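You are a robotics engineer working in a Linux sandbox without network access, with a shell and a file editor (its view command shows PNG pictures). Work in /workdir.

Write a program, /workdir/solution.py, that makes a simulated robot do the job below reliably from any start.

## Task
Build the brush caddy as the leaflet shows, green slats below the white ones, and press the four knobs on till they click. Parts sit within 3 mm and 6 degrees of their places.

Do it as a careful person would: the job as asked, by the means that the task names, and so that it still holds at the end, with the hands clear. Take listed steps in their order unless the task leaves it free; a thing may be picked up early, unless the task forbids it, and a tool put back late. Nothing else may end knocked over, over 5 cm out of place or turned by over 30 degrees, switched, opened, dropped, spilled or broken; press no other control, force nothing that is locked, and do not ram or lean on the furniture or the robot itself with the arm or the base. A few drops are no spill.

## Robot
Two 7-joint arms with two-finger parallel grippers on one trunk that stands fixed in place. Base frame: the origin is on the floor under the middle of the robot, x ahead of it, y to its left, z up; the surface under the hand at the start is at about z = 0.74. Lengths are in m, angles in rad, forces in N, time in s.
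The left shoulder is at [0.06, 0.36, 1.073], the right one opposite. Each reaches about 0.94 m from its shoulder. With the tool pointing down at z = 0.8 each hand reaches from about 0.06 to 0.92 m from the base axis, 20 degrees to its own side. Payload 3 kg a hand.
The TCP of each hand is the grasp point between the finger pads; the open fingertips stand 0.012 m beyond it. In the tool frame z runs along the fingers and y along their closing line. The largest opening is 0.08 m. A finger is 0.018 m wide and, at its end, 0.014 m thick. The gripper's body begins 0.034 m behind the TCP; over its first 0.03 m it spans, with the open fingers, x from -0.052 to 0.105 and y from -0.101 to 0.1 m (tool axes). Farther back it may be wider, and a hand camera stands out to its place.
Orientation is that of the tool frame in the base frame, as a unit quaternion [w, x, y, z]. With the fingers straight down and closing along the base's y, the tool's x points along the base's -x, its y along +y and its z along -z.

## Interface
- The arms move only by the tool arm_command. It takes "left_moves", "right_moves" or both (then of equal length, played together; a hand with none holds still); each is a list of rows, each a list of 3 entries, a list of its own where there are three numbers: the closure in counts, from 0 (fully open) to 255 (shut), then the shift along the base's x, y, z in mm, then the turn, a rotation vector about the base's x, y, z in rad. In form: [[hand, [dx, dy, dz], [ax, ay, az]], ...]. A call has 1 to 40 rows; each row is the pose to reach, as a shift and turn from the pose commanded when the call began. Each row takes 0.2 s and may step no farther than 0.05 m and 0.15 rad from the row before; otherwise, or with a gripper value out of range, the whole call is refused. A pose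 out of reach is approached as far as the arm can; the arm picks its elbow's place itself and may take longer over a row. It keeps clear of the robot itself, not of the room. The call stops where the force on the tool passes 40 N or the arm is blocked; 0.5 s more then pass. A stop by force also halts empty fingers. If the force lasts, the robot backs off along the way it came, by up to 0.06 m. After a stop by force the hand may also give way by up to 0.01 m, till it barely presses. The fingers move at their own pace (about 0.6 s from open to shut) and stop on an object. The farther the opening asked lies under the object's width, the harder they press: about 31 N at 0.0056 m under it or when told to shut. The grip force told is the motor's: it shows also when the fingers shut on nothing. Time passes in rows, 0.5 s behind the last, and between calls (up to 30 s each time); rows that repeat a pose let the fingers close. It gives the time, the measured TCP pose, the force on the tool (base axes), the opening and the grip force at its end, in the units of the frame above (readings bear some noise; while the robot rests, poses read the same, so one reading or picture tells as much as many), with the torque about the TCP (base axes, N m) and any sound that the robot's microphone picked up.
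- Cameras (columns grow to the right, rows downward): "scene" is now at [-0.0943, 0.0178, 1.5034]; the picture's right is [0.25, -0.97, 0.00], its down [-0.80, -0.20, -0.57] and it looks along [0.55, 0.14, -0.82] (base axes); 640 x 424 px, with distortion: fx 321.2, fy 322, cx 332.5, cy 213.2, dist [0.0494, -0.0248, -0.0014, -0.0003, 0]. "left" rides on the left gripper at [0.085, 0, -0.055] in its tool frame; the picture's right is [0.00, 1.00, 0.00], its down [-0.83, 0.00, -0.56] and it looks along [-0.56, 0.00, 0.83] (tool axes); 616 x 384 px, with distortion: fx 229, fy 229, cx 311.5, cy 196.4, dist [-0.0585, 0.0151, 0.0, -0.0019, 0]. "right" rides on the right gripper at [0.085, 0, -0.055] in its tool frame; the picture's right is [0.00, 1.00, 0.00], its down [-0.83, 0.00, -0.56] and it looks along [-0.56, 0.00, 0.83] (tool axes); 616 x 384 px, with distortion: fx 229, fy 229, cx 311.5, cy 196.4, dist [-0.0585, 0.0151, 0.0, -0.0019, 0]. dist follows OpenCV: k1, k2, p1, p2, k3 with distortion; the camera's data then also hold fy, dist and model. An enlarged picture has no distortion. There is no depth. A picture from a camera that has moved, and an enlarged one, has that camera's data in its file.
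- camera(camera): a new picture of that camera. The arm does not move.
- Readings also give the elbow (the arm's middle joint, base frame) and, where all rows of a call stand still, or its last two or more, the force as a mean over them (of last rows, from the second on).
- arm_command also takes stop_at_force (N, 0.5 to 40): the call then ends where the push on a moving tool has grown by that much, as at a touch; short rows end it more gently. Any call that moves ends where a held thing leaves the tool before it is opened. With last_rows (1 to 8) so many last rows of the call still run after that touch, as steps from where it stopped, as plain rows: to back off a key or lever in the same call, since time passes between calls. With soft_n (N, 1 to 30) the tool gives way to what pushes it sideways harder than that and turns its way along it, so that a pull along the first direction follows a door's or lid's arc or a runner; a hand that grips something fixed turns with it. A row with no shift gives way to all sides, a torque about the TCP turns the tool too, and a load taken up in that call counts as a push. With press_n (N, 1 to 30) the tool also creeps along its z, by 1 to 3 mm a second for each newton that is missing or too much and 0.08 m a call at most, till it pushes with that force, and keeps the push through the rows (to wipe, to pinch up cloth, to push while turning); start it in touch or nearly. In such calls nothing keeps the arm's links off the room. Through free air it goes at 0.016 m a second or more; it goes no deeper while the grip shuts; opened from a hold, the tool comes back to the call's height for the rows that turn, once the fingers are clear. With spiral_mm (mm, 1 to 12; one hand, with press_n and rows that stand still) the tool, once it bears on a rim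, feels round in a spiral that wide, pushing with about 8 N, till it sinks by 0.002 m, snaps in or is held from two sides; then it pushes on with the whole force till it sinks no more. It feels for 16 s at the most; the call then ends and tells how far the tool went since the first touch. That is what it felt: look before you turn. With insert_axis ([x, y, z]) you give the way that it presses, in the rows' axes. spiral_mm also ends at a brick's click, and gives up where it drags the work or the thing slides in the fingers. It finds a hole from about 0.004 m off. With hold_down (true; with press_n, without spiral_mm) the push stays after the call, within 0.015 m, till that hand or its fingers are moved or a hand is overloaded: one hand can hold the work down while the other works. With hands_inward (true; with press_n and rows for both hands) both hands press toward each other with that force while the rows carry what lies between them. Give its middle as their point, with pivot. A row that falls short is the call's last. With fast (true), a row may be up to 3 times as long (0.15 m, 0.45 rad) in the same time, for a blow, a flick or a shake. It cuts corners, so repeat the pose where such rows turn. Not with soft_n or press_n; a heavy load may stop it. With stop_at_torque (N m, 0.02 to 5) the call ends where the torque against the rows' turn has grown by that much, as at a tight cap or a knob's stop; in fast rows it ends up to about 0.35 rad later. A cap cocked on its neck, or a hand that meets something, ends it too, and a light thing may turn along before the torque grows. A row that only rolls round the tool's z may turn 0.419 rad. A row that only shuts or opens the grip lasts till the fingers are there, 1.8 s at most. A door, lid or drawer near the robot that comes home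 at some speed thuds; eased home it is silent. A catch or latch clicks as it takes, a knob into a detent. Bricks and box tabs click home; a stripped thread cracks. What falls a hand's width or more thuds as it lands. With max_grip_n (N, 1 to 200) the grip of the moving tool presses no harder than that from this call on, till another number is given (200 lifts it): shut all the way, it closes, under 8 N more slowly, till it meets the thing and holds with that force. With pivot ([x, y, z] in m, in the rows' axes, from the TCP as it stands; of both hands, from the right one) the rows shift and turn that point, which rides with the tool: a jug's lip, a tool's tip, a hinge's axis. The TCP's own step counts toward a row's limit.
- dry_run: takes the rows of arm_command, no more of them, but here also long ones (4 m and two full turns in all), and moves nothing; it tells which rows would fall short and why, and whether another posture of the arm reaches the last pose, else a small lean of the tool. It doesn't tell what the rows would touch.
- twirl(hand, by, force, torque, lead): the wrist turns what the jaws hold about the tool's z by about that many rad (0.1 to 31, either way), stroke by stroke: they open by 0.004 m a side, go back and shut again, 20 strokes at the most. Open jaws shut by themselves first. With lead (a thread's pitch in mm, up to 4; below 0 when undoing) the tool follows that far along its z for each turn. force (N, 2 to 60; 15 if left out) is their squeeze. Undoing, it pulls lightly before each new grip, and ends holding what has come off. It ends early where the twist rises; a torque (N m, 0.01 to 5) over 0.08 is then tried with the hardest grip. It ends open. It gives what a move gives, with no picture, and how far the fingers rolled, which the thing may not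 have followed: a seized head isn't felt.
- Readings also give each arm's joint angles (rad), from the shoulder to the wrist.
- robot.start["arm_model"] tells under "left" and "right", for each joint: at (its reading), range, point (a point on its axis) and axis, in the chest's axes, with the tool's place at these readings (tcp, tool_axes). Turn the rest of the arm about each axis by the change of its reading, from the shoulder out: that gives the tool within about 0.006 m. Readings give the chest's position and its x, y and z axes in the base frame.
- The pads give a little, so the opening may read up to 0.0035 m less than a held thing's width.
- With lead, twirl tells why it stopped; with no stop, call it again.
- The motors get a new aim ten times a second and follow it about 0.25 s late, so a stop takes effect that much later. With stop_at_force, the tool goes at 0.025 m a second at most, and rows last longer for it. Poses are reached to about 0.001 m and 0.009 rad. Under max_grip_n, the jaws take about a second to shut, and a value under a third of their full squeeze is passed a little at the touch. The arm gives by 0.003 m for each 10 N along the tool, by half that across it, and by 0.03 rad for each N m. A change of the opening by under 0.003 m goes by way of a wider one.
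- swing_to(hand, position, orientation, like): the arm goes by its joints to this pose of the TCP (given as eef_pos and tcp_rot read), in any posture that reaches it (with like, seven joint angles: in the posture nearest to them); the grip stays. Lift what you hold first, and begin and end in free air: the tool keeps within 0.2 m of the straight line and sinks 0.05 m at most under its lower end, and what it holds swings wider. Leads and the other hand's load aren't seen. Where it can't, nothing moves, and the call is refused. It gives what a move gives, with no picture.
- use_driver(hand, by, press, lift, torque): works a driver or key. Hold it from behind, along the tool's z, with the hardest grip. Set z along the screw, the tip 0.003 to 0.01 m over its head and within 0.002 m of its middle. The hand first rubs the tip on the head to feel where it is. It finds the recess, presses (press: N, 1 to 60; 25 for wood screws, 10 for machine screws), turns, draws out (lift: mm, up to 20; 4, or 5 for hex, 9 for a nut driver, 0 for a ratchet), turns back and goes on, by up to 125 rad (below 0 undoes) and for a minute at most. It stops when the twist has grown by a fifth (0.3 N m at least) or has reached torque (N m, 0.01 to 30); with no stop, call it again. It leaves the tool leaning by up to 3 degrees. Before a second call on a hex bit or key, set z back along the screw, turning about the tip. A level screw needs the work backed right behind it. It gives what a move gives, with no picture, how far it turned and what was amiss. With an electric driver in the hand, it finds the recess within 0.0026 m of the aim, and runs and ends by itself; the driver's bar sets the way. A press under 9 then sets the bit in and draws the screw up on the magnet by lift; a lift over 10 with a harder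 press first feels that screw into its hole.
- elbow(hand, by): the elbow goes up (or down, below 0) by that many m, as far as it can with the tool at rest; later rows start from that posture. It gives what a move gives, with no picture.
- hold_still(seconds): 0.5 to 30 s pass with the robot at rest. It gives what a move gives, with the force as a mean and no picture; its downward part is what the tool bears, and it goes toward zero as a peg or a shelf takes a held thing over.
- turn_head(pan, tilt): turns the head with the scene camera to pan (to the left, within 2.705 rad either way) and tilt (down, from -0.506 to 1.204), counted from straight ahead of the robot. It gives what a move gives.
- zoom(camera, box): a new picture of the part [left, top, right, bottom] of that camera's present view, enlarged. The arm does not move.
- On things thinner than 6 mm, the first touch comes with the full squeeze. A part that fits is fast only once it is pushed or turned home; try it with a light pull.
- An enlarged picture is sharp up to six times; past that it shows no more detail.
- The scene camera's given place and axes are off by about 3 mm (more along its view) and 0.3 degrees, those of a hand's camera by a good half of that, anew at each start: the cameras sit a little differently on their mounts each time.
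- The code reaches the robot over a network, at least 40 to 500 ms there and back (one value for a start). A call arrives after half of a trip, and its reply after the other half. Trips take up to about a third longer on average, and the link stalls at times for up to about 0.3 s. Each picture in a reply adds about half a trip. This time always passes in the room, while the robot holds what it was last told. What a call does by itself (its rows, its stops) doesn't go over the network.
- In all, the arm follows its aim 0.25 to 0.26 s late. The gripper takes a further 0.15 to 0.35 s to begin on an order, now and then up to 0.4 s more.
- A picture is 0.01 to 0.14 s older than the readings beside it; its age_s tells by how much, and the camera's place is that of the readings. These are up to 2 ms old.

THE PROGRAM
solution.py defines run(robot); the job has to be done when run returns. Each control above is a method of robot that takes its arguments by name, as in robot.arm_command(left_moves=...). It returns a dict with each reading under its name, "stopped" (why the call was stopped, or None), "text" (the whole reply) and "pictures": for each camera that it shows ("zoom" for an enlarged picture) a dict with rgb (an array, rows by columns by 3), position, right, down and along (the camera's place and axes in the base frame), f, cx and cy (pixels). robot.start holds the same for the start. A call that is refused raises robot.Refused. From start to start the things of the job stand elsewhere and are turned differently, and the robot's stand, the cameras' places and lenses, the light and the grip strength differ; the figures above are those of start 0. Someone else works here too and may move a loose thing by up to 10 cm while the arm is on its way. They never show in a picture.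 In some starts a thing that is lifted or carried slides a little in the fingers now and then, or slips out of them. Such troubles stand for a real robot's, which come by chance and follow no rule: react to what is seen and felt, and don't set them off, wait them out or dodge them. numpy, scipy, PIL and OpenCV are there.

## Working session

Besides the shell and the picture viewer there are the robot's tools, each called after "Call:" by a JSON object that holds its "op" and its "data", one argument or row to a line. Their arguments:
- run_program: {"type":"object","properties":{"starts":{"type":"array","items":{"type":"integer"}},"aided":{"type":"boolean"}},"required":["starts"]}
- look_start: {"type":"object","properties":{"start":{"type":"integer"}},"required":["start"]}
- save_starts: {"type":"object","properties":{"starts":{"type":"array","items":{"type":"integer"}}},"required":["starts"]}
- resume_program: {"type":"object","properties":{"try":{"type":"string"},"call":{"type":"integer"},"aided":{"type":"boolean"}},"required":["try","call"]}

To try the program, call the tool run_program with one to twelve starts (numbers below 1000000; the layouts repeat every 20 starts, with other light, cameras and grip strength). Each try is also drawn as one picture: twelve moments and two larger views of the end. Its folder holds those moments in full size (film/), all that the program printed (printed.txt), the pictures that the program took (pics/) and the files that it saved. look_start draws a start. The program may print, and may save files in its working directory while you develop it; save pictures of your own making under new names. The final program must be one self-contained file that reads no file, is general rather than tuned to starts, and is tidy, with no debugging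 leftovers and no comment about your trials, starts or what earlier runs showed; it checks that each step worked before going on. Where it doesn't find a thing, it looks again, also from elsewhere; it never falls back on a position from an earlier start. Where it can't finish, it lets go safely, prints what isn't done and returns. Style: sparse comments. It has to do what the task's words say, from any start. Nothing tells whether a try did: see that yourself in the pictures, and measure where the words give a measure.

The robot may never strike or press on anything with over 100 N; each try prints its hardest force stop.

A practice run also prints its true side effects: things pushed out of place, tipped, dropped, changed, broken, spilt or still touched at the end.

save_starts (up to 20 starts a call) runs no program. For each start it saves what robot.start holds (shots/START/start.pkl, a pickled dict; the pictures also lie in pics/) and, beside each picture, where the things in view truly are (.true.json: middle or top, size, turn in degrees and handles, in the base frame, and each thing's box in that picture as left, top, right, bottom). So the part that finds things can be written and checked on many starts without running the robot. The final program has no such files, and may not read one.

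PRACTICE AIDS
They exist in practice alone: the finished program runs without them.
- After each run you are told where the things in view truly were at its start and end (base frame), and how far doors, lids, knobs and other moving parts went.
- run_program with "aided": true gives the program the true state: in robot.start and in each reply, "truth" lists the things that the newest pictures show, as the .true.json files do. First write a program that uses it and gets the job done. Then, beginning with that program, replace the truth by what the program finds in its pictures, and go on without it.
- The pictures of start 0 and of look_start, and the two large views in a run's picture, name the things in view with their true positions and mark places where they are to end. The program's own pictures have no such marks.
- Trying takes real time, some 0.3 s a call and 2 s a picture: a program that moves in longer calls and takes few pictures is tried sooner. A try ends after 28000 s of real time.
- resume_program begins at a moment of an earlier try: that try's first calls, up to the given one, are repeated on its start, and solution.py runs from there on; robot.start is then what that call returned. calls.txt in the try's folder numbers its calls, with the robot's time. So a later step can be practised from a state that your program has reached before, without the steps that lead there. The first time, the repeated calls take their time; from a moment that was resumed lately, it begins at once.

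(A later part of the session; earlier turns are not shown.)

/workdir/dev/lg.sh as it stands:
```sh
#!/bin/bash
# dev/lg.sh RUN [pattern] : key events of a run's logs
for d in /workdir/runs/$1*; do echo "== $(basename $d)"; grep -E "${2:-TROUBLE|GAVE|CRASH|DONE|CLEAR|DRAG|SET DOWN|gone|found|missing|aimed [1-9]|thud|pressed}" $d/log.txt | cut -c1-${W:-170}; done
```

```bash
cd /workdir; W=170 dev/lg.sh 021 'TROUBLE|GAVE|CRASH|DONE|SHIFT|SHOVE|UNDO|adopted|SET DOWN|SLID|REFUSED' | head -80; for s in 114 115 116 117 118 119 120; do echo $s $(grep -c snap runs/021_start$s/replies.txt) $(grep -c thud runs/021_start$s/replies.txt); done
```

```text
== 021_start114
  427.8 c232 p54   held 1 d[-2.3  0.2  0. ] r[ 0.  -0.3  0. ] 0.79 0.96 SLID
  621.7 c339 p77   held 1 d[ 2.3  0.5 -1.8] r[0.  0.5 0.1] 0.80 0.97 SLID
  626.4 c342 p78   held 2 d[ 2.4  0.6 -2.4] r[0.  0.6 0.1] 0.45 0.92 SLID
  682.2 c372 p85   held 2 d[0.7 0.4 0.1] r[ 0.  -1.7 -0. ] 0.62 0.84 SLID
  786.4 c427 p97   held 1 d[-0.4  0.3 -1.2] r[ 0.  -0.8  0.1] 0.81 0.99 SLID
 1145.2 c633 p137 DONE
== 021_start115
  362.2 c197 p46   held 2 d[0.4 0.4 0.1] r[0.1 0.5 0. ] 0.62 0.82 SLID
  672.1 c382 p84   held 2 d[ 0.2  0.1 -0.8] r[ 0.  -1.7  0. ] 0.57 0.84 SLID
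  700.1 c397 p87   held 1 d[-1.1  0.4 -0.5] r[-0.  -0.5  0.1] 0.81 0.97 SLID
 1161.7 c665 p139 TROUBLE the knob does not show in the right hand 
 1164.0 c666 p139 SET DOWN knob [0.36 0.15 0.75]
 1264.5 c734 p155 DONE
== 021_start116
  461.1 c213 p51   held 2 d[ 0.6  0.  -0.6] r[-0.   0.3  0.1] 0.78 0.95 SLID
  779.9 c372 p81   held 1 d[-8.4 -0.6  7.8] r[-0.  11.1 -0.1] 0.77 0.98 SLID
 1503.3 c726 p153 DONE
== 021_start117
  664.3 c358 p83   held 2 d[ 0.5  0.3 -1.1] r[-0.   0.1  0.1] 0.78 0.93 SLID
  868.4 c480 p107   held 2 d[0.1 0.5 0. ] r[-0.1  0.4  0.1] 0.64 0.80 SLID
 1239.2 c695 p147 DONE
== 021_start118
  362.1 c188 p45   held 1 d[-1.3  0.3  0.5] r[ 0.  -0.4 -0.1] 0.79 0.98 SLID
  368.0 c191 p46   held 2 d[-0.6 -0.1 -2.1] r[ 0.  -0.1 -0. ] 0.65 0.98 SLID
  627.0 c331 p75   held 2 d[ 1.1  0.2 -1.7] r[ 0.1  0.1 -0.1] 0.69 0.97 SLID
  652.0 c345 p78   held 1 d[-1.1  0.4  2.4] r[ 0.  -2.3  0. ] 0.67 0.99 SLID
  656.8 c348 p79   held 2 d[-1.2  0.3  2.3] r[ 0.  -1.7  0. ] 0.37 0.87 SLID
  792.5 c422 p96   held 2 d[ 2.4  0.5 -1.9] r[0.  0.1 0. ] 0.69 0.96 SLID
  944.1 c506 p113   held 1 d[ 2.6  0.1 -2.7] r[ 0.  -2.5  0. ] 0.70 0.88 SLID
 1106.3 c591 p129 TROUBLE the right hand caught on something 
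 1270.9 c686 p150   held 1 d[0.3 0.2 1.7] r[-0. -0. -0.] 0.11 0.97 SLID
 1276.5 c689 p151   held 2 d[1.4 0.2 0.8] r[ 0. -0.  0.] 0.48 0.93 SLID
 1294.0 c701 p153 DONE
== 021_start119
  412.1 c217 p50   held 1 d[-2.1  0.7 -0.9] r[0.1 0.2 0.1] 0.71 0.96 SLID
  557.4 c309 p68   REFUSED right [0.67 0.09 0.9 ] 3
  650.1 c362 p77 TROUBLE the green short slat slipped out of the left hand 
  742.3 c419 p94   held 2 d[ 1.5  0.6 -0.9] r[ 0.1 -2.4 -0.1] 0.49 0.84 SLID
  817.2 c461 p102   held 1 d[1.5 0.7 0.3] r[ 0.  -0.9  0. ] 0.82 0.98 SLID
  824.2 c465 p103   held 2 d[ 1.6  0.8 -0.5] r[ 0.  -0.2  0. ] 0.48 0.78 SLID
  918.1 c518 p113   held 2 d[ 1.   0.2 -0.3] r[-0.   1.6  0. ] 0.56 0.72 SLID
  945.6 c532 p116   held 1 d[-0.3  0.6 -1.1] r[0.  1.7 0.1] 0.76 0.95 SLID
  950.8 c535 p117   held 2 d[-0.   0.3 -1.8] r[-0.   1.7  0.1] 0.64 0.90 SLID
  957.5 c538 p118   held 1 d[-4.6  0.7  3.7] r[ 0.  -0.3  0.1] 0.72 0.96 SLID
 1038.1 c578 p125   REFUSED right [0.39 0.27 0.92] 3
 1051.7 c586 p127   held 2 d[4.  0.6 4. ] r[ 0.  -3.9 -0.1] 0.32 0.83 SLID
 1078.2 c601 p130   held 1 d[-2.9  0.7  3.2] r[0.  0.6 0.1] 0.57 0.97 SLID
 1085.8 c605 p131   held 2 d[-2.1  0.5  3.7] r[0.  0.2 0.1] 0.29 0.86 SLID
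 1146.4 c641 p138   held 2 d[2.2 0.3 0.6] r[ 0.2  0.  -0.1] 0.43 0.66 SLID
 1180.2 c657 p141   held 2 d[0.2 0.4 0.4] r[ 0.1 -1.1  0. ] 0.44 0.63 SLID
 1449.3 c814 p172   held 1 d[-0.1  0.2  0.7] r[-0. -0.  0.] 0.77 0.93 SLID
 1454.6 c817 p173   held 2 d[0.2 0.2 0.8] r[-0.  0.  0.] 0.62 0.91 SLID
 1472.2 c829 p175 DONE
== 021_start120
  227.3 c121 p31 TROUBLE the post slipped out of the right hand 
  527.9 c288 p69   held 1 d[1.5 0.2 0.4] r[ 0.  -0.5 -0.1] 0.76 0.97 SLID
  533.1 c291 p70   held 2 d[ 2.2  1.1 -1.2] r[ 0.  -0.2  0.2] 0.48 0.91 SLID
  853.7 c463 p106   held 2 d[ 0.5  0.2 -0.5] r[ 0.  -1.2 -0. ] 0.65 0.86 SLID
  903.3 c490 p110 TROUBLE the white short slat is not where it was 
 1094.1 c600 p136   held 2 d[-2.1 -0.2  5.7] r[ 0.1 -0.2 -0.1] 0.34 0.91 SLID
 1114.8 c611 p138   REFUSED right [0.47 0.23 0.91] 3
 1248.8 c682 p152 SHIFT top rail [0.27 0.38 0.75] 1000000.00
 1248.8 c682 p152 TROUBLE there is no way to take a top rail 
 1354.5 c729 p163   REFUSED right [0.29 0.34 0.93] 3
 1356.3 c730 p163   REFUSED right [0.29 0.34 0.93] 2
 1358.4 c731 p163   REFUSED right [0.29 0.34 0.93] 1
 1360.4 c732 p163   REFUSED right [0.29 0.34 0.93] 0
 1363.6 c733 p163   REFUSED right [0.29 0.34 0.8 ] 3
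 1363.6 c733 p163   REFUSED right [0.26 0.33 0.83] 2
 1363.6 c733 p163   REFUSED right [0.27 0.33 0.87] 1
 1363.6 c733 p163   REFUSED right [0.28 0.33 0.9 ] 0
 1366.7 c734 p163   REFUSED right [0.27 0.33 0.87] 0
 1369.4 c735 p163   REFUSED right [0.26 0.33 0.83] 1
 1369.4 c735 p163   REFUSED right [0.19 0.32 0.8 ] 0
 1370.8 c736 p163   REFUSED right [0.26 0.33 0.83] 0
 1372.1 c737 p163   REFUSED right [0.29 0.34 0.8 ] 2
 1372.1 c737 p163   REFUSED right [0.16 0.3  0.73] 1
 1372.1 c737 p163   REFUSED right [0.17 0.32 0.79] 0
 1373.7 c738 p163   REFUSED right [0.16 0.3  0.73] 0
114 4 0
115 4 0
116 4 0
117 4 0
118 4 0
119 4 0
120 4 1
```

View /workdir/runs/021_start121/film.png

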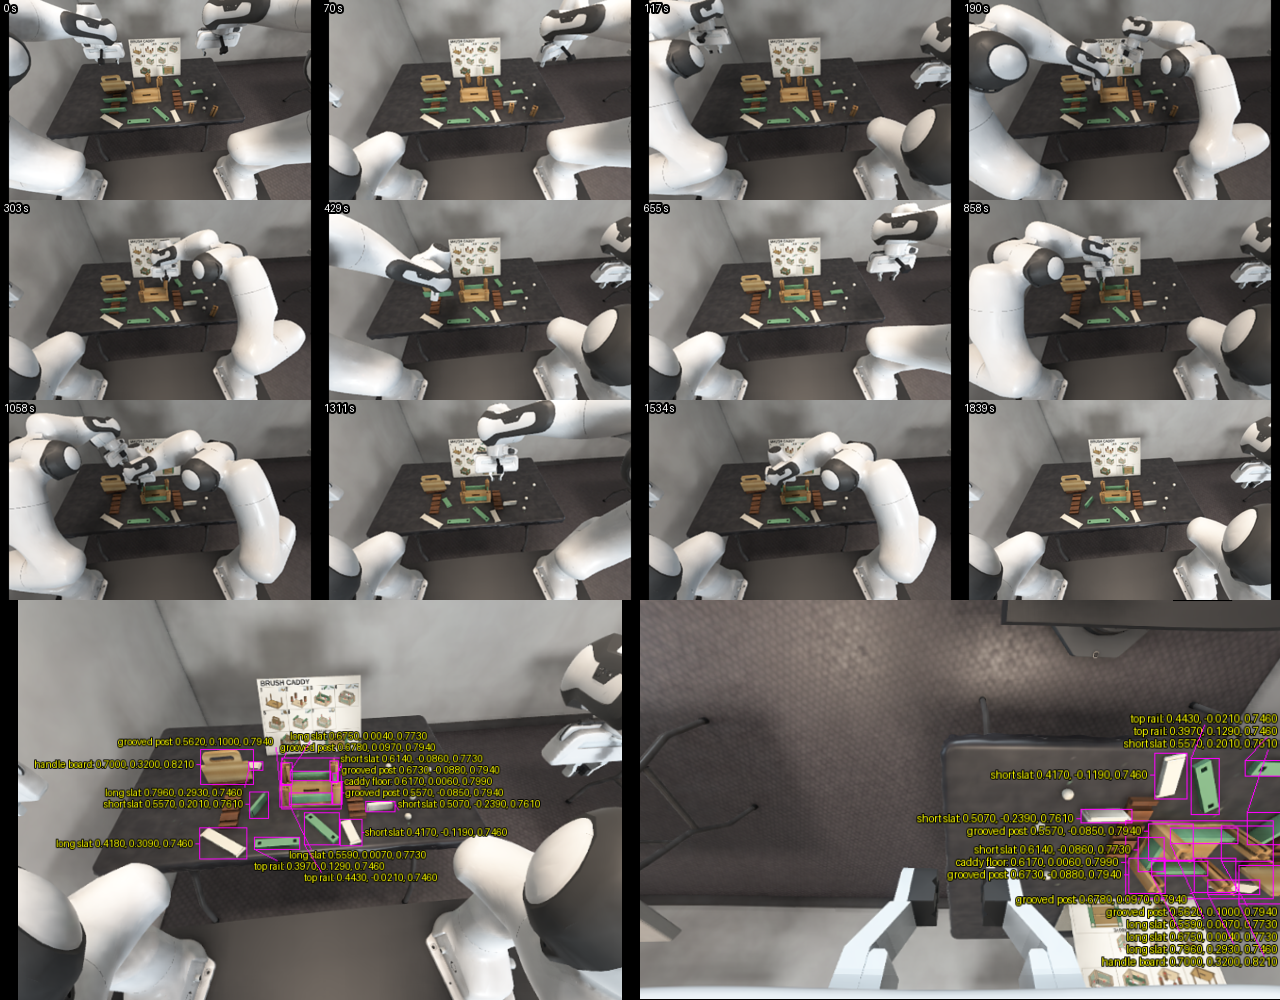

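```bash
cd /workdir; grep -nE 'TROUBLE|GAVE|PLAN| ON |SET DOWN|>' runs/021_start121/log.txt | cut -c1-170 | sed -n 1,120p
```

```text
24:   89.8 c52 p16 PLAN post [ 0.74 -0.04  0.78] 0.44 ['l2']
27:   98.1 c57 p17    > arm_command {'soft_n': 30, 'stop_at_force': 6} row 19 (left hand): the force on the tool changed by as much as  | None [[-0.5, 0.8, 0.7]]
28:  103.2 c57 p17 TROUBLE something is in the way at the post 
45:  141.5 c85 p25 PLAN post [0.79 0.06 0.78] 0.44 ['l17']
50:  153.3 c90 p26 PLAN post [0.79 0.06 0.78] 0.44 ['l2']
54:  164.0 c97 p28  ON (0.4, ['l0'], array([-92., -58.,  54.]))
71:  202.4 c117 p32 PLAN post [ 0.74 -0.04  0.78] 0.61 ['l17']
76:  213.5 c123 p33 PLAN post [ 0.74 -0.04  0.78] 0.65 ['l2']
80:  223.7 c129 p35  ON (0.3, ['l0'], array([-92.,  58.,  54.]))
92:  244.3 c143 p38    > arm_command {'soft_n': 30, 'stop_at_force': 4} row 37 (left hand): the force on the tool changed by as much as  | None [[0.2, 0.7, 1.4]]
96:  258.0 c147 p39 PLAN post [ 0.45 -0.23  0.78] 1.23 ['r3']
100:  268.3 c152 p40 PLAN post [ 0.45 -0.23  0.78] 1.63 ['r18']
103:  272.0 c155 p41 PLAN post [ 0.45 -0.23  0.78] 1.63 ['r18']
107:  281.4 c161 p43  ON (0.4, ['r0'], array([92., 58., 54.]))
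119:  308.8 c176 p46 PLAN post [ 0.41 -0.38  0.78] 1.86 ['r6']
122:  316.1 c180 p47 PLAN post [ 0.4  -0.37  0.78] 1.96 ['r6']
126:  326.4 c186 p49  ON (0.8, ['r0'], array([ 92., -58.,  54.]))
134:  335.7 c195 p51    > arm_command {'soft_n': 30, 'stop_at_force': 3} row 15 (right hand): the force on the tool changed by as much as | None [[-0.3, -0.3, 0.8]]
140:  354.8 c201 p52 PLAN green long slat [0.58 0.3  0.76] 2.53 ['l40']
147:  381.4 c212 p54  ON (0.1, ['l0'], array([ 0., 58., 33.]))
156:  393.6 c222 p56    > arm_command {'soft_n': 30, 'stop_at_force': 3} row 9 (left hand): the force on the tool changed by as much as w | None [[-0.5, 0.3, 0.6]]
159:  400.2 c225 p56    > arm_command {'soft_n': 30, 'stop_at_force': 4} row 28 (left hand): the force on the tool changed by as much as  | None [[-0.2, 0.6, 1.0]]
163:  411.2 c229 p57 PLAN green long slat [0.49 0.3  0.76] 2.39 ['l40']
171:  427.7 c239 p59  ON (0.3, ['l0'], array([  0., -58.,  33.]))
180:  440.5 c249 p61    > arm_command {'soft_n': 30, 'stop_at_force': 3} row 6 (left hand): the force on the tool changed by as much as w | None [[0.8, -0.3, 0.0]]
183:  446.8 c252 p61    > arm_command {'soft_n': 30, 'stop_at_force': 4} row 28 (left hand): the force on the tool changed by as much as  | None [[-0.9, 0.5, 1.5]]
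187:  458.2 c256 p62 PLAN green short slat [ 0.75 -0.19  0.75] 13.51 ['r252', 'l143']
195:  482.1 c268 p64  ON (12.4, ['r0', 'l146'], array([92.,  0., 33.]))
205:  510.8 c285 p68  ON (2.9, ['l0'], array([-92.,   0.,  33.]))
219:  535.1 c300 p72    > arm_command {'soft_n': 30, 'stop_at_force': 3} row 6 (left hand): the force on the tool changed by as much as w | None [[0.1, 0.2, -0.2]]
222:  539.1 c302 p72    > arm_command {'soft_n': 30, 'stop_at_force': 3} row 4 (left hand): the force on the tool changed by as much as w | None [[0.1, -0.2, 0.0]]
225:  542.7 c304 p72    > arm_command {'soft_n': 30, 'stop_at_force': 3} row 5 (left hand): the force on the tool changed by as much as w | None [[-0.3, 0.7, 0.7]]
228:  546.5 c306 p72    > arm_command {'soft_n': 30, 'stop_at_force': 3} row 11 (left hand): the force on the tool changed by as much as  | None [[0.2, 0.3, -0.2]]
234:  558.5 c313 p74  ON (2.6, ['l0'], array([-92.,   0.,  33.]))
242:  574.5 c322 p76    > arm_command {'soft_n': 30, 'stop_at_force': 3} row 6 (left hand): the force on the tool changed by as much as w | None [[-0.7, -0.5, 0.7]]
245:  578.6 c324 p76    > arm_command {'soft_n': 30, 'stop_at_force': 3} row 3 (left hand): the force on the tool changed by as much as w | None [[-0.4, -0.4, 0.9]]
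248:  582.0 c326 p76    > arm_command {'soft_n': 30, 'stop_at_force': 3} row 2 (left hand): the force on the tool changed by as much as w | None [[0.3, -0.8, 0.5]]
251:  585.4 c328 p76    > arm_command {'soft_n': 30, 'stop_at_force': 3} row 3 (left hand): the force on the tool changed by as much as w | None [[0.3, -0.1, 1.4]]
260:  602.7 c339 p79    > arm_command {'soft_n': 30, 'stop_at_force': 3} row 5 (left hand): the force on the tool changed by as much as w | None [[-0.2, 0.1, 0.5]]
263:  606.5 c341 p79    > arm_command {'soft_n': 30, 'stop_at_force': 3} row 3 (left hand): the force on the tool changed by as much as w | None [[0.1, 0.3, 0.5]]
266:  610.0 c343 p79    > arm_command {'soft_n': 30, 'stop_at_force': 3} row 3 (left hand): the force on the tool changed by as much as w | None [[0.1, -0.9, 1.7]]
269:  613.5 c345 p79    > arm_command {'soft_n': 30, 'stop_at_force': 3} row 3 (left hand): the force on the tool changed by as much as w | None [[0.3, 0.6, 0.9]]
271:  616.9 c346 p79 TROUBLE the green short slat does not go in 
273:  619.6 c347 p79 SET DOWN green short slat [0.63 0.2  0.76]
276:  626.8 c351 p79    > arm_command {'soft_n': 30, 'stop_at_force': 3} row 4 (left hand): the force on the tool changed by as much as w | None [[-0.6, -1.0, 0.6]]
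290:  667.0 c381 p88 PLAN green short slat [0.63 0.2  0.76] 3.32 ['l17']
296:  686.7 c391 p90  ON (2.2, ['l0'], array([-92.,   0.,  33.]))
304:  701.0 c400 p92    > arm_command {'soft_n': 30, 'stop_at_force': 3} row 6 (left hand): the force on the tool changed by as much as w | None [[-0.5, 0.2, 0.7]]
307:  705.0 c402 p92    > arm_command {'soft_n': 30, 'stop_at_force': 3} row 4 (left hand): the force on the tool changed by as much as w | None [[0.1, -0.5, 0.1]]
310:  708.6 c404 p92    > arm_command {'soft_n': 30, 'stop_at_force': 3} row 3 (left hand): the force on the tool changed by as much as w | None [[-0.2, 0.2, 2.4]]
313:  712.1 c406 p92    > arm_command {'soft_n': 30, 'stop_at_force': 3} row 5 (left hand): the force on the tool changed by as much as w | None [[0.5, -0.7, -0.3]]
319:  722.1 c412 p94  ON (3.2, ['l0'], array([-92.,   0.,  33.]))
327:  734.9 c421 p96    > arm_command {'soft_n': 30, 'stop_at_force': 3} row 6 (left hand): the force on the tool changed by as much as w | None [[1.0, 0.2, 0.4]]
330:  738.9 c423 p96    > arm_command {'soft_n': 30, 'stop_at_force': 3} row 3 (left hand): the force on the tool changed by as much as w | None [[0.4, -0.4, 1.7]]
333:  742.4 c425 p96    > arm_command {'soft_n': 30, 'stop_at_force': 3} row 5 (left hand): the force on the tool changed by as much as w | None [[0.6, -0.4, 0.3]]
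336:  746.2 c427 p96    > arm_command {'soft_n': 30, 'stop_at_force': 3} row 5 (left hand): the force on the tool changed by as much as w | None [[0.2, 0.0, 1.3]]
342:  755.4 c433 p98  ON (6.5, ['l0'], array([92.,  0., 33.]))
350:  768.6 c442 p100    > arm_command {'soft_n': 30, 'stop_at_force': 3} row 7 (left hand): the force on the tool changed by as much as w | None [[1.2, -0.4, 0.6]]
356:  781.1 c449 p101 PLAN green short slat [ 0.63 -0.32  0.75] 16.29 ['r465', 'l143']
363:  803.2 c461 p103  ON (14.4, ['r0', 'l145'], array([-92.,   0.,  33.]))
372:  833.4 c477 p107  ON (5.2, ['l0'], array([-92.,   0.,  33.]))
380:  846.4 c484 p109  ON (6.7, ['l0'], array([-92.,   0.,  33.]))
387:  859.1 c492 p111    > arm_command {'soft_n': 30, 'stop_at_force': 3} row 5 (left hand): the force on the tool changed by as much as w | None [[0.0, 0.6, 0.6]]
390:  863.0 c494 p111    > arm_command {'soft_n': 30, 'stop_at_force': 3} row 3 (left hand): the force on the tool changed by as much as w | None [[0.3, -0.8, 1.4]]
393:  866.4 c496 p111    > arm_command {'soft_n': 30, 'stop_at_force': 3} row 7 (left hand): the force on the tool changed by as much as w | None [[-0.5, -0.3, 0.1]]
396:  870.6 c498 p111    > arm_command {'soft_n': 30, 'stop_at_force': 3} row 9 (left hand): the force on the tool changed by as much as w | None [[-0.5, 0.3, -0.4]]
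402:  882.0 c504 p113  ON (4.0, ['l0'], array([-92.,   0.,  33.]))
410:  896.7 c513 p115    > arm_command {'soft_n': 30, 'stop_at_force': 3} row 6 (left hand): the force on the tool changed by as much as w | None [[0.5, -0.9, 1.3]]
413:  900.8 c515 p115    > arm_command {'soft_n': 30, 'stop_at_force': 3} row 5 (left hand): the force on the tool changed by as much as w | None [[0.5, 0.0, -0.8]]
416:  904.8 c517 p115    > arm_command {'soft_n': 30, 'stop_at_force': 3} row 4 (left hand): the force on the tool changed by as much as w | None [[-0.5, 0.0, -0.9]]
419:  908.5 c519 p115    > arm_command {'soft_n': 30, 'stop_at_force': 3} row 6 (left hand): the force on the tool changed by as much as w | None [[-0.7, -0.3, -0.3]]
425:  918.1 c525 p117  ON (2.2, ['l0'], array([-92.,   0.,  33.]))
433:  930.9 c534 p119    > arm_command {'soft_n': 30, 'stop_at_force': 3} row 5 (left hand): the force on the tool changed by as much as w | None [[-0.7, -0.8, 0.0]]
436:  934.7 c536 p119    > arm_command {'soft_n': 30, 'stop_at_force': 3} row 6 (left hand): the force on the tool changed by as much as w | None [[0.2, -0.2, -0.5]]
439:  938.9 c538 p119    > arm_command {'soft_n': 30, 'stop_at_force': 3} row 6 (left hand): the force on the tool changed by as much as w | None [[-0.9, -0.3, 0.4]]
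442:  943.0 c540 p119    > arm_command {'soft_n': 30, 'stop_at_force': 3} row 4 (left hand): the force on the tool changed by as much as w | None [[0.5, 0.9, 0.6]]
448:  952.6 c546 p121  ON (7.5, ['l0'], array([-92.,   0.,  33.]))
456:  965.3 c555 p123    > arm_command {'soft_n': 30, 'stop_at_force': 3} row 5 (left hand): the force on the tool changed by as much as w | None [[0.0, 1.1, 0.6]]
459:  969.1 c557 p123    > arm_command {'soft_n': 30, 'stop_at_force': 3} row 3 (left hand): the force on the tool changed by as much as w | None [[-0.5, -0.3, 0.9]]
462:  972.6 c559 p123    > arm_command {'soft_n': 30, 'stop_at_force': 3} row 5 (left hand): the force on the tool changed by as much as w | None [[-0.1, 1.0, -0.9]]
465:  976.4 c561 p123    > arm_command {'soft_n': 30, 'stop_at_force': 3} row 6 (left hand): the force on the tool changed by as much as w | None [[-0.1, 0.2, -0.8]]
471:  985.9 c567 p125  ON (12.2, ['l0', 'r147'], array([-92.,   0.,  33.]))
481: 1017.4 c584 p129  ON (2.0, ['r0'], array([-92.,   0.,  33.]))
492: 1033.9 c594 p131  ON (2.1, ['r0'], array([-92.,   0.,  33.]))
503: 1057.8 c606 p134    > arm_command {'soft_n': 30, 'stop_at_force': 3} row 6 (right hand): the force on the tool changed by as much as  | None [[0.0, -0.5, 1.2]]
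506: 1061.9 c608 p134    > arm_command {'soft_n': 30, 'stop_at_force': 3} row 3 (right hand): the force on the tool changed by as much as  | None [[-0.4, 0.7, 1.4]]
509: 1065.4 c610 p134    > arm_command {'soft_n': 30, 'stop_at_force': 3} row 3 (right hand): the force on the tool changed by as much as  | None [[0.9, 0.1, 0.8]]
512: 1068.8 c612 p134    > arm_command {'soft_n': 30, 'stop_at_force': 3} row 3 (right hand): the force on the tool changed by as much as  | None [[-0.7, 0.5, 0.7]]
520: 1081.7 c621 p137    > arm_command {'soft_n': 30, 'stop_at_force': 3} row 5 (right hand): the force on the tool changed by as much as  | None [[-0.1, -1.2, 0.4]]
523: 1085.5 c623 p137    > arm_command {'soft_n': 30, 'stop_at_force': 3} row 3 (right hand): the force on the tool changed by as much as  | None [[0.4, 0.2, 0.5]]
526: 1088.9 c625 p137    > arm_command {'soft_n': 30, 'stop_at_force': 3} row 3 (right hand): the force on the tool changed by as much as  | None [[0.1, 0.4, 1.6]]
529: 1092.3 c627 p137    > arm_command {'soft_n': 30, 'stop_at_force': 3} row 3 (right hand): the force on the tool changed by as much as  | None [[0.6, -1.0, 1.6]]
531: 1095.8 c628 p137 TROUBLE the green short slat does not go in 
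533: 1099.0 c629 p137 SET DOWN green short slat [0.63 0.18 0.76]
536: 1105.4 c633 p137    > arm_command {'soft_n': 30, 'stop_at_force': 3} row 4 (right hand): the force on the tool changed by as much as  | None [[1.2, -1.2, 0.6]]
551: 1150.6 c664 p146 PLAN green short slat [0.63 0.18 0.76] 2.71 ['l17']
557: 1170.2 c674 p148  ON (2.0, ['l0'], array([-92.,   0.,  33.]))
565: 1183.5 c683 p150    > arm_command {'soft_n': 30, 'stop_at_force': 3} row 7 (left hand): the force on the tool changed by as much as w | None [[-0.1, 0.8, 1.4]]
568: 1187.6 c685 p150    > arm_command {'soft_n': 30, 'stop_at_force': 3} row 5 (left hand): the force on the tool changed by as much as w | None [[1.2, -0.3, -0.1]]
571: 1191.4 c687 p150    > arm_command {'soft_n': 30, 'stop_at_force': 3} row 7 (left hand): the force on the tool changed by as much as w | None [[-0.3, 0.5, -0.1]]
574: 1195.8 c689 p150    > arm_command {'soft_n': 30, 'stop_at_force': 3} row 4 (left hand): the force on the tool changed by as much as w | None [[-0.3, -0.1, 0.6]]
580: 1205.1 c695 p152  ON (8.1, ['l0'], array([-92.,   0.,  33.]))
588: 1218.0 c704 p154    > arm_command {'soft_n': 30, 'stop_at_force': 3} row 6 (left hand): the force on the tool changed by as much as w | None [[-0.2, 1.2, 1.1]]
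591: 1222.0 c706 p154    > arm_command {'soft_n': 30, 'stop_at_force': 3} row 3 (left hand): the force on the tool changed by as much as w | None [[0.5, -0.3, 1.0]]
594: 1225.5 c708 p154    > arm_command {'soft_n': 30, 'stop_at_force': 3} row 4 (left hand): the force on the tool changed by as much as w | None [[0.2, -0.3, 1.1]]
597: 1229.0 c710 p154    > arm_command {'soft_n': 30, 'stop_at_force': 3} row 3 (left hand): the force on the tool changed by as much as w | None [[0.2, 0.0, 0.9]]
606: 1245.4 c721 p157    > arm_command {'soft_n': 30, 'stop_at_force': 3} row 4 (left hand): the force on the tool changed by as much as w | None [[0.1, -0.1, -0.3]]
609: 1249.1 c723 p157    > arm_command {'soft_n': 30, 'stop_at_force': 3} row 3 (left hand): the force on the tool changed by as much as w | None [[0.8, 0.1, 0.9]]
612: 1252.5 c725 p157    > arm_command {'soft_n': 30, 'stop_at_force': 3} row 3 (left hand): the force on the tool changed by as much as w | None [[0.2, 0.7, 0.4]]
615: 1256.0 c727 p157    > arm_command {'soft_n': 30, 'stop_at_force': 3} row 3 (left hand): the force on the tool changed by as much as w | None [[0.8, 0.8, 0.8]]
617: 1259.5 c728 p157 TROUBLE the green short slat does not go in 
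619: 1262.1 c729 p157 SET DOWN green short slat [0.58 0.2  0.76]
622: 1272.2 c733 p157    > arm_command {'soft_n': 30, 'stop_at_force': 3} row 5 (left hand): the force on the tool changed by as much as w | None [[0.8, 0.1, 0.3]]
624: 1278.7 c737 p158 TROUBLE the green short slat is not where it was 
642: 1328.2 c773 p169 PLAN green short slat [0.57 0.22 0.75] 18.88 ['l247', 'r15']
648: 1344.8 c782 p171  ON (14.5, ['l0', 'r16'], array([-92.,   0.,  33.]))
657: 1371.5 c798 p175  ON (5.3, ['r0'], array([-92.,   0.,  33.]))
668: 1391.2 c810 p178    > arm_command {'soft_n': 30, 'stop_at_force': 3} row 5 (right hand): the force on the tool changed by as much as  | None [[0.5, 0.3, 0.6]]
671: 1395.1 c812 p178    > arm_command {'soft_n': 30, 'stop_at_force': 3} row 5 (right hand): the force on the tool changed by as much as  | None [[-0.5, 1.2, 0.1]]
674: 1398.9 c814 p178    > arm_command {'soft_n': 30, 'stop_at_force': 3} row 3 (right hand): the force on the tool changed by as much as  | None [[0.4, -0.3, 1.5]]
```

```bash
cd /workdir; sed -n '20,138p' runs/021_start121/log.txt | grep -v swing | cut -c1-150
```

```text
   89.8 c52 p16 calibrated [True, True, True, True, True, True, True, True] d[ 0.9  0.  -3.3] r[0.  0.1 0. ] d[ 1.2  2.8 -1. ] r[-0.1  0.2  0. ]
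   89.8 c52 p16   missing []
   89.8 c52 p16 PLAN post [ 0.74 -0.04  0.78] 0.44 ['l2']
   98.1 c56 p17   spot post 0.78 0.98 d[-1.9  0.8 -0. ] r[-0. -0. -1.]
   98.1 c57 p17    > arm_command {'soft_n': 30, 'stop_at_force': 6} row 19 (left hand): the force on the tool changed by as much as  | None [[-0.5, 0.
  103.2 c57 p17 TROUBLE something is in the way at the post 
  141.5 c85 p25   caddy d[3.6 2.9 0. ] r[-0.  -0.  -0.5] 0.04 0.70
  141.5 c85 p25   caddy d[ 0.9  1.2 -0. ] r[ 0.   0.  -0.7] 0.46 0.99
  141.5 c85 p25   caddy d[12.7  3.2 -0. ] r[ 0.  -0.  -0.9] 0.15 0.77
  141.5 c85 p25   caddy d[-11.2  -5.1  -0. ] r[ 0.   0.  -0.9] 0.07 0.62
  141.5 c85 p25   missing []
  141.5 c85 p25 PLAN post [0.79 0.06 0.78] 0.44 ['l17']
  153.3 c90 p26   spot post 0.77 0.98 d[ 0.4  1.8 -0. ] r[ -0.   -0.  -89.5]
  153.3 c90 p26 PLAN post [0.79 0.06 0.78] 0.44 ['l2']
  153.3 c91 p27   spot post 0.81 0.98 d[-0.2 -0.1 -0. ] r[-0.  -0.  -0.6]
  159.9 c94 p28   spot post 0.63 0.95 d[-1.6 -0.9 -0. ] r[0.  0.  0.5]
  162.1 c96 p28   closed 29.70 [-0.1  0.2  0.2] d[ 0.4  0.2 -0.3] r[-0.1 -0.  -0.5]
  164.0 c97 p28  ON (0.4, ['l0'], array([-92., -58.,  54.]))
  171.8 c103 p29   caddy d[ 2.8 -1.6 -0. ] r[0.  0.  0.1] 0.53 1.00
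  171.8 c103 p29   held 1 d[-3.1 -0.   2.2] r[-0.1 -0.8  0. ] 0.47 0.70 SLID
  178.7 c107 p30   register d[-2.8 -1.4  2.2] r[-0.1 -0.   0.2]
  178.7 c107 p30   held 2 d[-1.8  0.3  0.5] r[ 0.  -1.1  0. ] 0.59 0.68 
  183.6 c110 p31   caddy d[-0.  -0.4 -0. ] r[ 0.  0. -0.] 0.50 1.00
  183.6 c110 p31   held 1 d[-1.4 -0.4  1.9] r[-0.1  0.3 -0. ] 0.61 0.63 
  185.6 c111 p31   aimed 0 d[ 0.4 -0.4  0.4] r[-0.  -0.2  0. ]
  197.2 c113 p31   down 3.52 of 3.00 [-0.2  0.1  0. ] [-0.02  0.    0.01] 
  202.4 c117 p32   caddy d[ 0.8 -0.2 -0. ] r[0. 0. 0.] 0.71 1.00
  202.4 c117 p32   seated d[-0.1 -0.  -1.7] r[ 0.2 -0.1 -0.4] 0.70
  202.4 c117 p32 PLAN post [ 0.74 -0.04  0.78] 0.61 ['l17']
  213.5 c123 p33   spot post 0.70 0.99 d[-1.2 -0.1 -0. ] r[  0.   -0.  -91.6]
  213.5 c123 p33 PLAN post [ 0.74 -0.04  0.78] 0.65 ['l2']
  213.5 c124 p34   spot post 0.75 0.99 d[-0.1 -0.1 -0. ] r[ 0. -0.  0.]
  220.1 c127 p35   spot post 0.67 0.98 d[ 0.1  0.3 -0. ] r[0.  0.  0.6]
  221.5 c128 p35   closed 29.90 [-0.5  0.6 -0.2] d[-0.4  0.1  0.2] r[ 0.1 -0.  -0.5]
  223.7 c129 p35  ON (0.3, ['l0'], array([-92.,  58.,  54.]))
  228.7 c134 p36   caddy d[-0.8 -0.4 -0. ] r[ 0.   0.  -0.1] 0.57 0.99
  228.7 c134 p36   held 1 d[-0.1 -0.2  1.8] r[-0.1 -0.4 -0. ] 0.51 0.78 SLID
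  233.6 c137 p37   register d[-2.6  0.5  2.1] r[-0.   0.   0.3]
  233.6 c137 p37   held 2 d[1.3 0.2 0.5] r[-0.1 -0.6  0. ] 0.63 0.74 
  238.0 c140 p38   caddy d[-0.2  0.  -0. ] r[ 0.  0. -0.] 0.56 0.99
  238.0 c140 p38   held 1 d[-1.  -0.4  0.9] r[-0.1  0.2 -0. ] 0.69 0.79 
  240.1 c141 p38   aimed 0 d[-0.4 -0.2 -0.3] r[ 0.  -0.1 -0.1]
  244.3 c143 p38    > arm_command {'soft_n': 30, 'stop_at_force': 4} row 37 (left hand): the force on the tool changed by as much as  | None [[0.2, 0.
  252.3 c143 p38   down -0.24 of 0.00 [0.2 0.7 1.4] [-0.04 -0.01 -0.01] 
  258.0 c147 p39   caddy d[-0.4 -0.4 -0. ] r[0.  0.  0.2] 0.77 0.99
  258.0 c147 p39   seated d[ 0.1 -0.  -1.2] r[ 0.  -0.1 -0.3] 0.85
  258.0 c147 p39 PLAN post [ 0.45 -0.23  0.78] 1.23 ['r3']
  268.3 c152 p40   spot post 0.92 0.99 d[-0.  -0.6  0. ] r[ -0.    0.  178.5]
  268.3 c152 p40 PLAN post [ 0.45 -0.23  0.78] 1.63 ['r18']
  272.0 c155 p41   spot post 0.93 0.99 d[ 2.3 -2.6  0. ] r[-0.  -0.   0.2]
  272.0 c155 p41 PLAN post [ 0.45 -0.23  0.78] 1.63 ['r18']
  272.0 c156 p42   spot post 0.91 0.99 d[0.1 0.1 0. ] r[-0. -0. -0.]
  278.2 c159 p43   spot post 0.97 0.99 d[-0.3 -0.2  0. ] r[-0.  -0.  -0.6]
  279.4 c160 p43   closed 29.70 [ 0.1 -0.1  0.7] d[-0.4  0.3 -0.3] r[-0.2  0.1  0.2]
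  281.4 c161 p43  ON (0.4, ['r0'], array([92., 58., 54.]))
  287.4 c166 p44   caddy d[-0.7  2.7  0. ] r[0.  0.  0.2] 0.88 1.00
  287.4 c166 p44   held 1 d[ 0.2 -0.3 -0.1] r[-0.  0. -0.] 0.86 0.86 
  290.6 c169 p45   caddy d[-0.2  0.1  0. ] r[ 0.  0. -0.] 0.86 1.00
  290.6 c169 p45   held 1 d[ 0.3 -0.3  0. ] r[-0.1  0.  -0. ] 0.86 0.86 
  291.8 c170 p45   aimed 0 d[ 0.5 -0.   0.9] r[-0. -0.  0.]
  303.1 c172 p45   down 2.54 of 3.00 [ 0.6 -0.1  0.2] [ 0.   -0.01 -0.02] 
  308.8 c176 p46   caddy d[-0.  -0.7  0. ] r[ 0.   0.  -0.4] 0.92 1.00
  308.8 c176 p46   seated d[-0.   0.4  1.2] r[-0.2  0.1  0.4] 0.89
  308.8 c176 p46 PLAN post [ 0.41 -0.38  0.78] 1.86 ['r6']
  316.1 c180 p47   spot post 0.92 0.99 d[-0.3  4.9  0. ] r[-0.  -0.  -1.6]
  316.1 c180 p47 PLAN post [ 0.4  -0.37  0.78] 1.96 ['r6']
  316.1 c181 p48   spot post 0.79 0.99 d[-0.1 -0.5  0. ] r[-0.   0.   0.3]
  323.1 c184 p49   spot post 0.67 0.98 d[0.3 0.3 0. ] r[0.  0.  0.3]
  324.4 c185 p49   closed 30.10 [ 0.8  0.8 -0.3] d[-0.3 -0.5  0.1] r[-0.2  0.2 -0.2]
  326.4 c186 p49  ON (0.8, ['r0'], array([ 92., -58.,  54.]))
  331.5 c190 p50   caddy d[-1.9 -1.4  0. ] r[ 0.  -0.   0.1] 0.81 1.00
  331.5 c190 p50   held 1 d[-0.1  0.1 -0.8] r[-0.  0.  0.] 0.89 0.89 
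  334.4 c193 p51   caddy d[-0.1  0.2  0. ] r[ 0. -0.  0.] 0.83 1.00
  334.4 c193 p51   held 1 d[-0.1  0.1 -0.9] r[-0.  0.  0.] 0.92 0.92 
  335.7 c194 p51   aimed 0 d[ 0.6  0.1 -0.2] r[ 0.1 -0.1  0.3]
  335.7 c195 p51    > arm_command {'soft_n': 30, 'stop_at_force': 3} row 15 (right hand): the force on the tool changed by as much as | None [[-0.3, -
  339.2 c195 p51   down 95.11 of 3.00 [-0.3 -0.3  0.8] [0.04 0.02 0.  ] 
  341.6 c196 p51   wiggled 86.81 [ 0.7 -0.6 -0.7] 
  349.0 c197 p51   down 2.61 of 3.00 [ 0.3 -0.4 -1.1] [ 0.02 -0.05 -0.03] 
  354.8 c201 p52   caddy d[ 0.7 -0.4  0. ] r[ 0.  -0.   0.4] 0.87 1.00
```

```bash
cd /workdir; sed -n '205,232p' runs/021_start121/log.txt | grep -v swing | cut -c1-150; cat dev/show2.py; python3 dev/show2.py 1.0 2 021_start121:71 021_start121:72 021_start121:73 021_start121:74
```

```text
  510.8 c285 p68  ON (2.9, ['l0'], array([-92.,   0.,  33.]))
  518.4 c289 p69   caddy d[-0.8 -0.9 -0. ] r[ 0.   0.  -0.1] 0.74 0.97
  518.4 c289 p69   held 1 d[-1.8 -0.2  5.1] r[-0.  -0.5  0.2] 0.65 0.95 SLID
  523.4 c292 p70   register d[-2.7  1.4  1.9] r[0.  0.1 0.1]
  523.4 c292 p70   held 2 d[1.2 0.5 0.5] r[-0.  -0.   0.1] 0.78 0.83 
  529.4 c295 p71   caddy d[-0.2  0.1 -0. ] r[0. 0. 0.] 0.79 0.97
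  529.4 c295 p71   held 1 d[-3.3 -0.7  4.9] r[-0.   0.3  0.1] 0.76 0.92 SLID
  532.3 c298 p72   register d[-2.7  1.   1.9] r[0.  0.1 0.1]
  532.3 c298 p72   held 2 d[-0.3 -0.5 -0. ] r[-0.  -0.1 -0. ] 0.76 0.74 
  535.1 c299 p72   aimed 0 d[-0.1 -0.4  0.3] r[-0.2 -0.2 -0.1]
  535.1 c300 p72    > arm_command {'soft_n': 30, 'stop_at_force': 3} row 6 (left hand): the force on the tool changed by as much as w | None [[0.1, 0.
  536.7 c300 p72   down 85.11 of 19.00 [ 0.1  0.2 -0.2] [ 0.03 -0.02  0.01] 
  539.1 c301 p72   wiggled 84.93 [0.5 0.4 3.4] 
  539.1 c302 p72    > arm_command {'soft_n': 30, 'stop_at_force': 3} row 4 (left hand): the force on the tool changed by as much as w | None [[0.1, -0
  540.3 c302 p72   down 83.15 of 19.00 [ 0.1 -0.2  0. ] [ 0.02 -0.01 -0.02] 
  542.7 c303 p72   wiggled 82.67 [ 0.2 -1.3  2.6] 
  542.7 c304 p72    > arm_command {'soft_n': 30, 'stop_at_force': 3} row 5 (left hand): the force on the tool changed by as much as w | None [[-0.3, 0
  544.1 c304 p72   down 80.31 of 19.00 [-0.3  0.7  0.7] [0.02 0.02 0.03] 
  546.5 c305 p72   wiggled 79.44 [0.1 3.  3.9] 
  546.5 c306 p72    > arm_command {'soft_n': 30, 'stop_at_force': 3} row 11 (left hand): the force on the tool changed by as much as  | None [[0.2, 0.
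  549.3 c306 p72   down 69.95 of 19.00 [ 0.2  0.3 -0.2] [-0.01  0.05 -0.03] 
  553.4 c309 p73   caddy d[-0.  -0.9 -0. ] r[0.  0.  0.9] 0.72 0.97
  555.6 c312 p74   register d[-2.2  0.9  1.7] r[0.  0.1 0.1]
# python3 dev/show2.py scale cols RUN:n[r|c] ...   (r raw, c classes)
exec(open('/workdir/dev/tl.py').read())
ims=[]; C={}
for a in sys.argv[3:]:
    run,n=a.split(':'); S=C.setdefault(run,None) or C.__setitem__(run,shots(run)) or C[run]
    v,things=restore(S[int(n.rstrip('rc'))]); k=float(sys.argv[1])*616/v.size[0]
    im=cv2.resize(classim(v),None,fx=k,fy=k) if n[-1]=='c' else draw(v,things,[] if n[-1]=='r' else None,k)
    cv2.putText(im,a,(4,16),0,.5,(255,255,0),1); ims.append(im)
save('show',ims,int(sys.argv[2]))
```

View /workdir/pics/show.png

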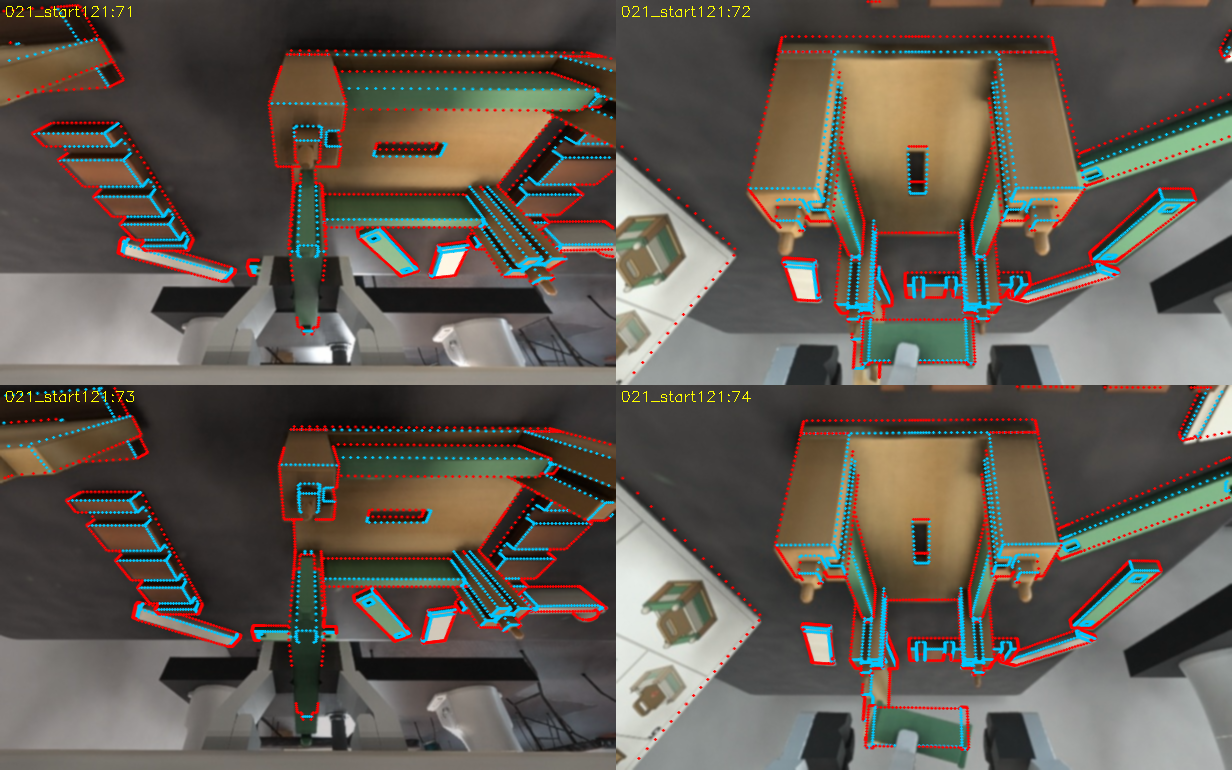

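```bash
cd /workdir; R=021_start121; python3 dev/show2.py 0.68 3 $R:9 $R:11 $R:12 $R:13 $R:14 $R:15 $R:16 $R:17 $R:26; sed -n '1,24p' runs/$R/log.txt | cut -c1-120
```

```text
    2.0 c1 p0   swing right [ 0.28 -0.56  1.12] off 0.10 0.11 dq 0.02
    3.4 c2 p0   swing left [0.42 0.42 1.09] off 0.59 0.45 dq 0.01
    7.1 c5 p1   swing left [0.68 0.42 1.09] off 1.51 0.23 dq 0.02
    9.7 c8 p2   swing left [0.68 0.14 1.09] off 2.22 0.30 dq 0.01
   13.8 c11 p3   swing left [0.42 0.14 1.09] off 0.82 0.16 dq 0.00
   17.8 c14 p4   swing left [0.28 0.56 1.12] off 1.08 0.34 dq 0.02
   20.3 c15 p4   swing right [ 0.42 -0.42  1.09] off 0.50 0.26 dq 0.00
   24.0 c18 p5   swing right [ 0.68 -0.42  1.09] off 0.98 0.22 dq 0.03
   26.6 c21 p6   swing right [ 0.68 -0.14  1.09] off 1.73 0.41 dq 0.01
   31.2 c24 p7   swing right [ 0.42 -0.14  1.09] off 0.28 0.16 dq 0.01
   32.3 c26 p8 found 24 0.66
   54.3 c27 p8   swing right [0.64 0.07 1.07] off 0.83 0.36 dq 0.01
   57.4 c30 p9   swing right [0.61 0.08 0.9 ] off 0.51 0.23 dq 0.00
   63.6 c33 p10   swing right [0.64 0.07 0.9 ] off 0.75 0.15 dq 0.00
   66.6 c36 p11   swing right [0.61 0.08 1.07] off 0.82 0.43 dq 0.02
   70.0 c39 p12   swing right [ 0.5 -0.4  1.1] off 0.68 0.26 dq 0.01
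   71.8 c40 p12   swing right [ 0.28 -0.56  1.12] off 0.75 0.36 dq 0.02
   75.7 c41 p12   swing left [0.64 0.08 1.07] off 1.14 0.22 dq 0.02
   79.5 c44 p13   swing left [0.61 0.07 0.9 ] off 1.28 0.23 dq 0.02
   85.6 c47 p14   swing left [0.64 0.08 0.9 ] off 1.69 0.14 dq 0.04
   88.7 c50 p15   swing left [0.61 0.07 1.07] off 1.49 0.34 dq 0.01
   89.8 c52 p16 calibrated [True, True, True, True, True, True, True, True] d[ 0.9  0.  -3.3] r[0.  0.1 0. ] d[ 1.2  2.8
   89.8 c52 p16   missing []
   89.8 c52 p16 PLAN post [ 0.74 -0.04  0.78] 0.44 ['l2']
```

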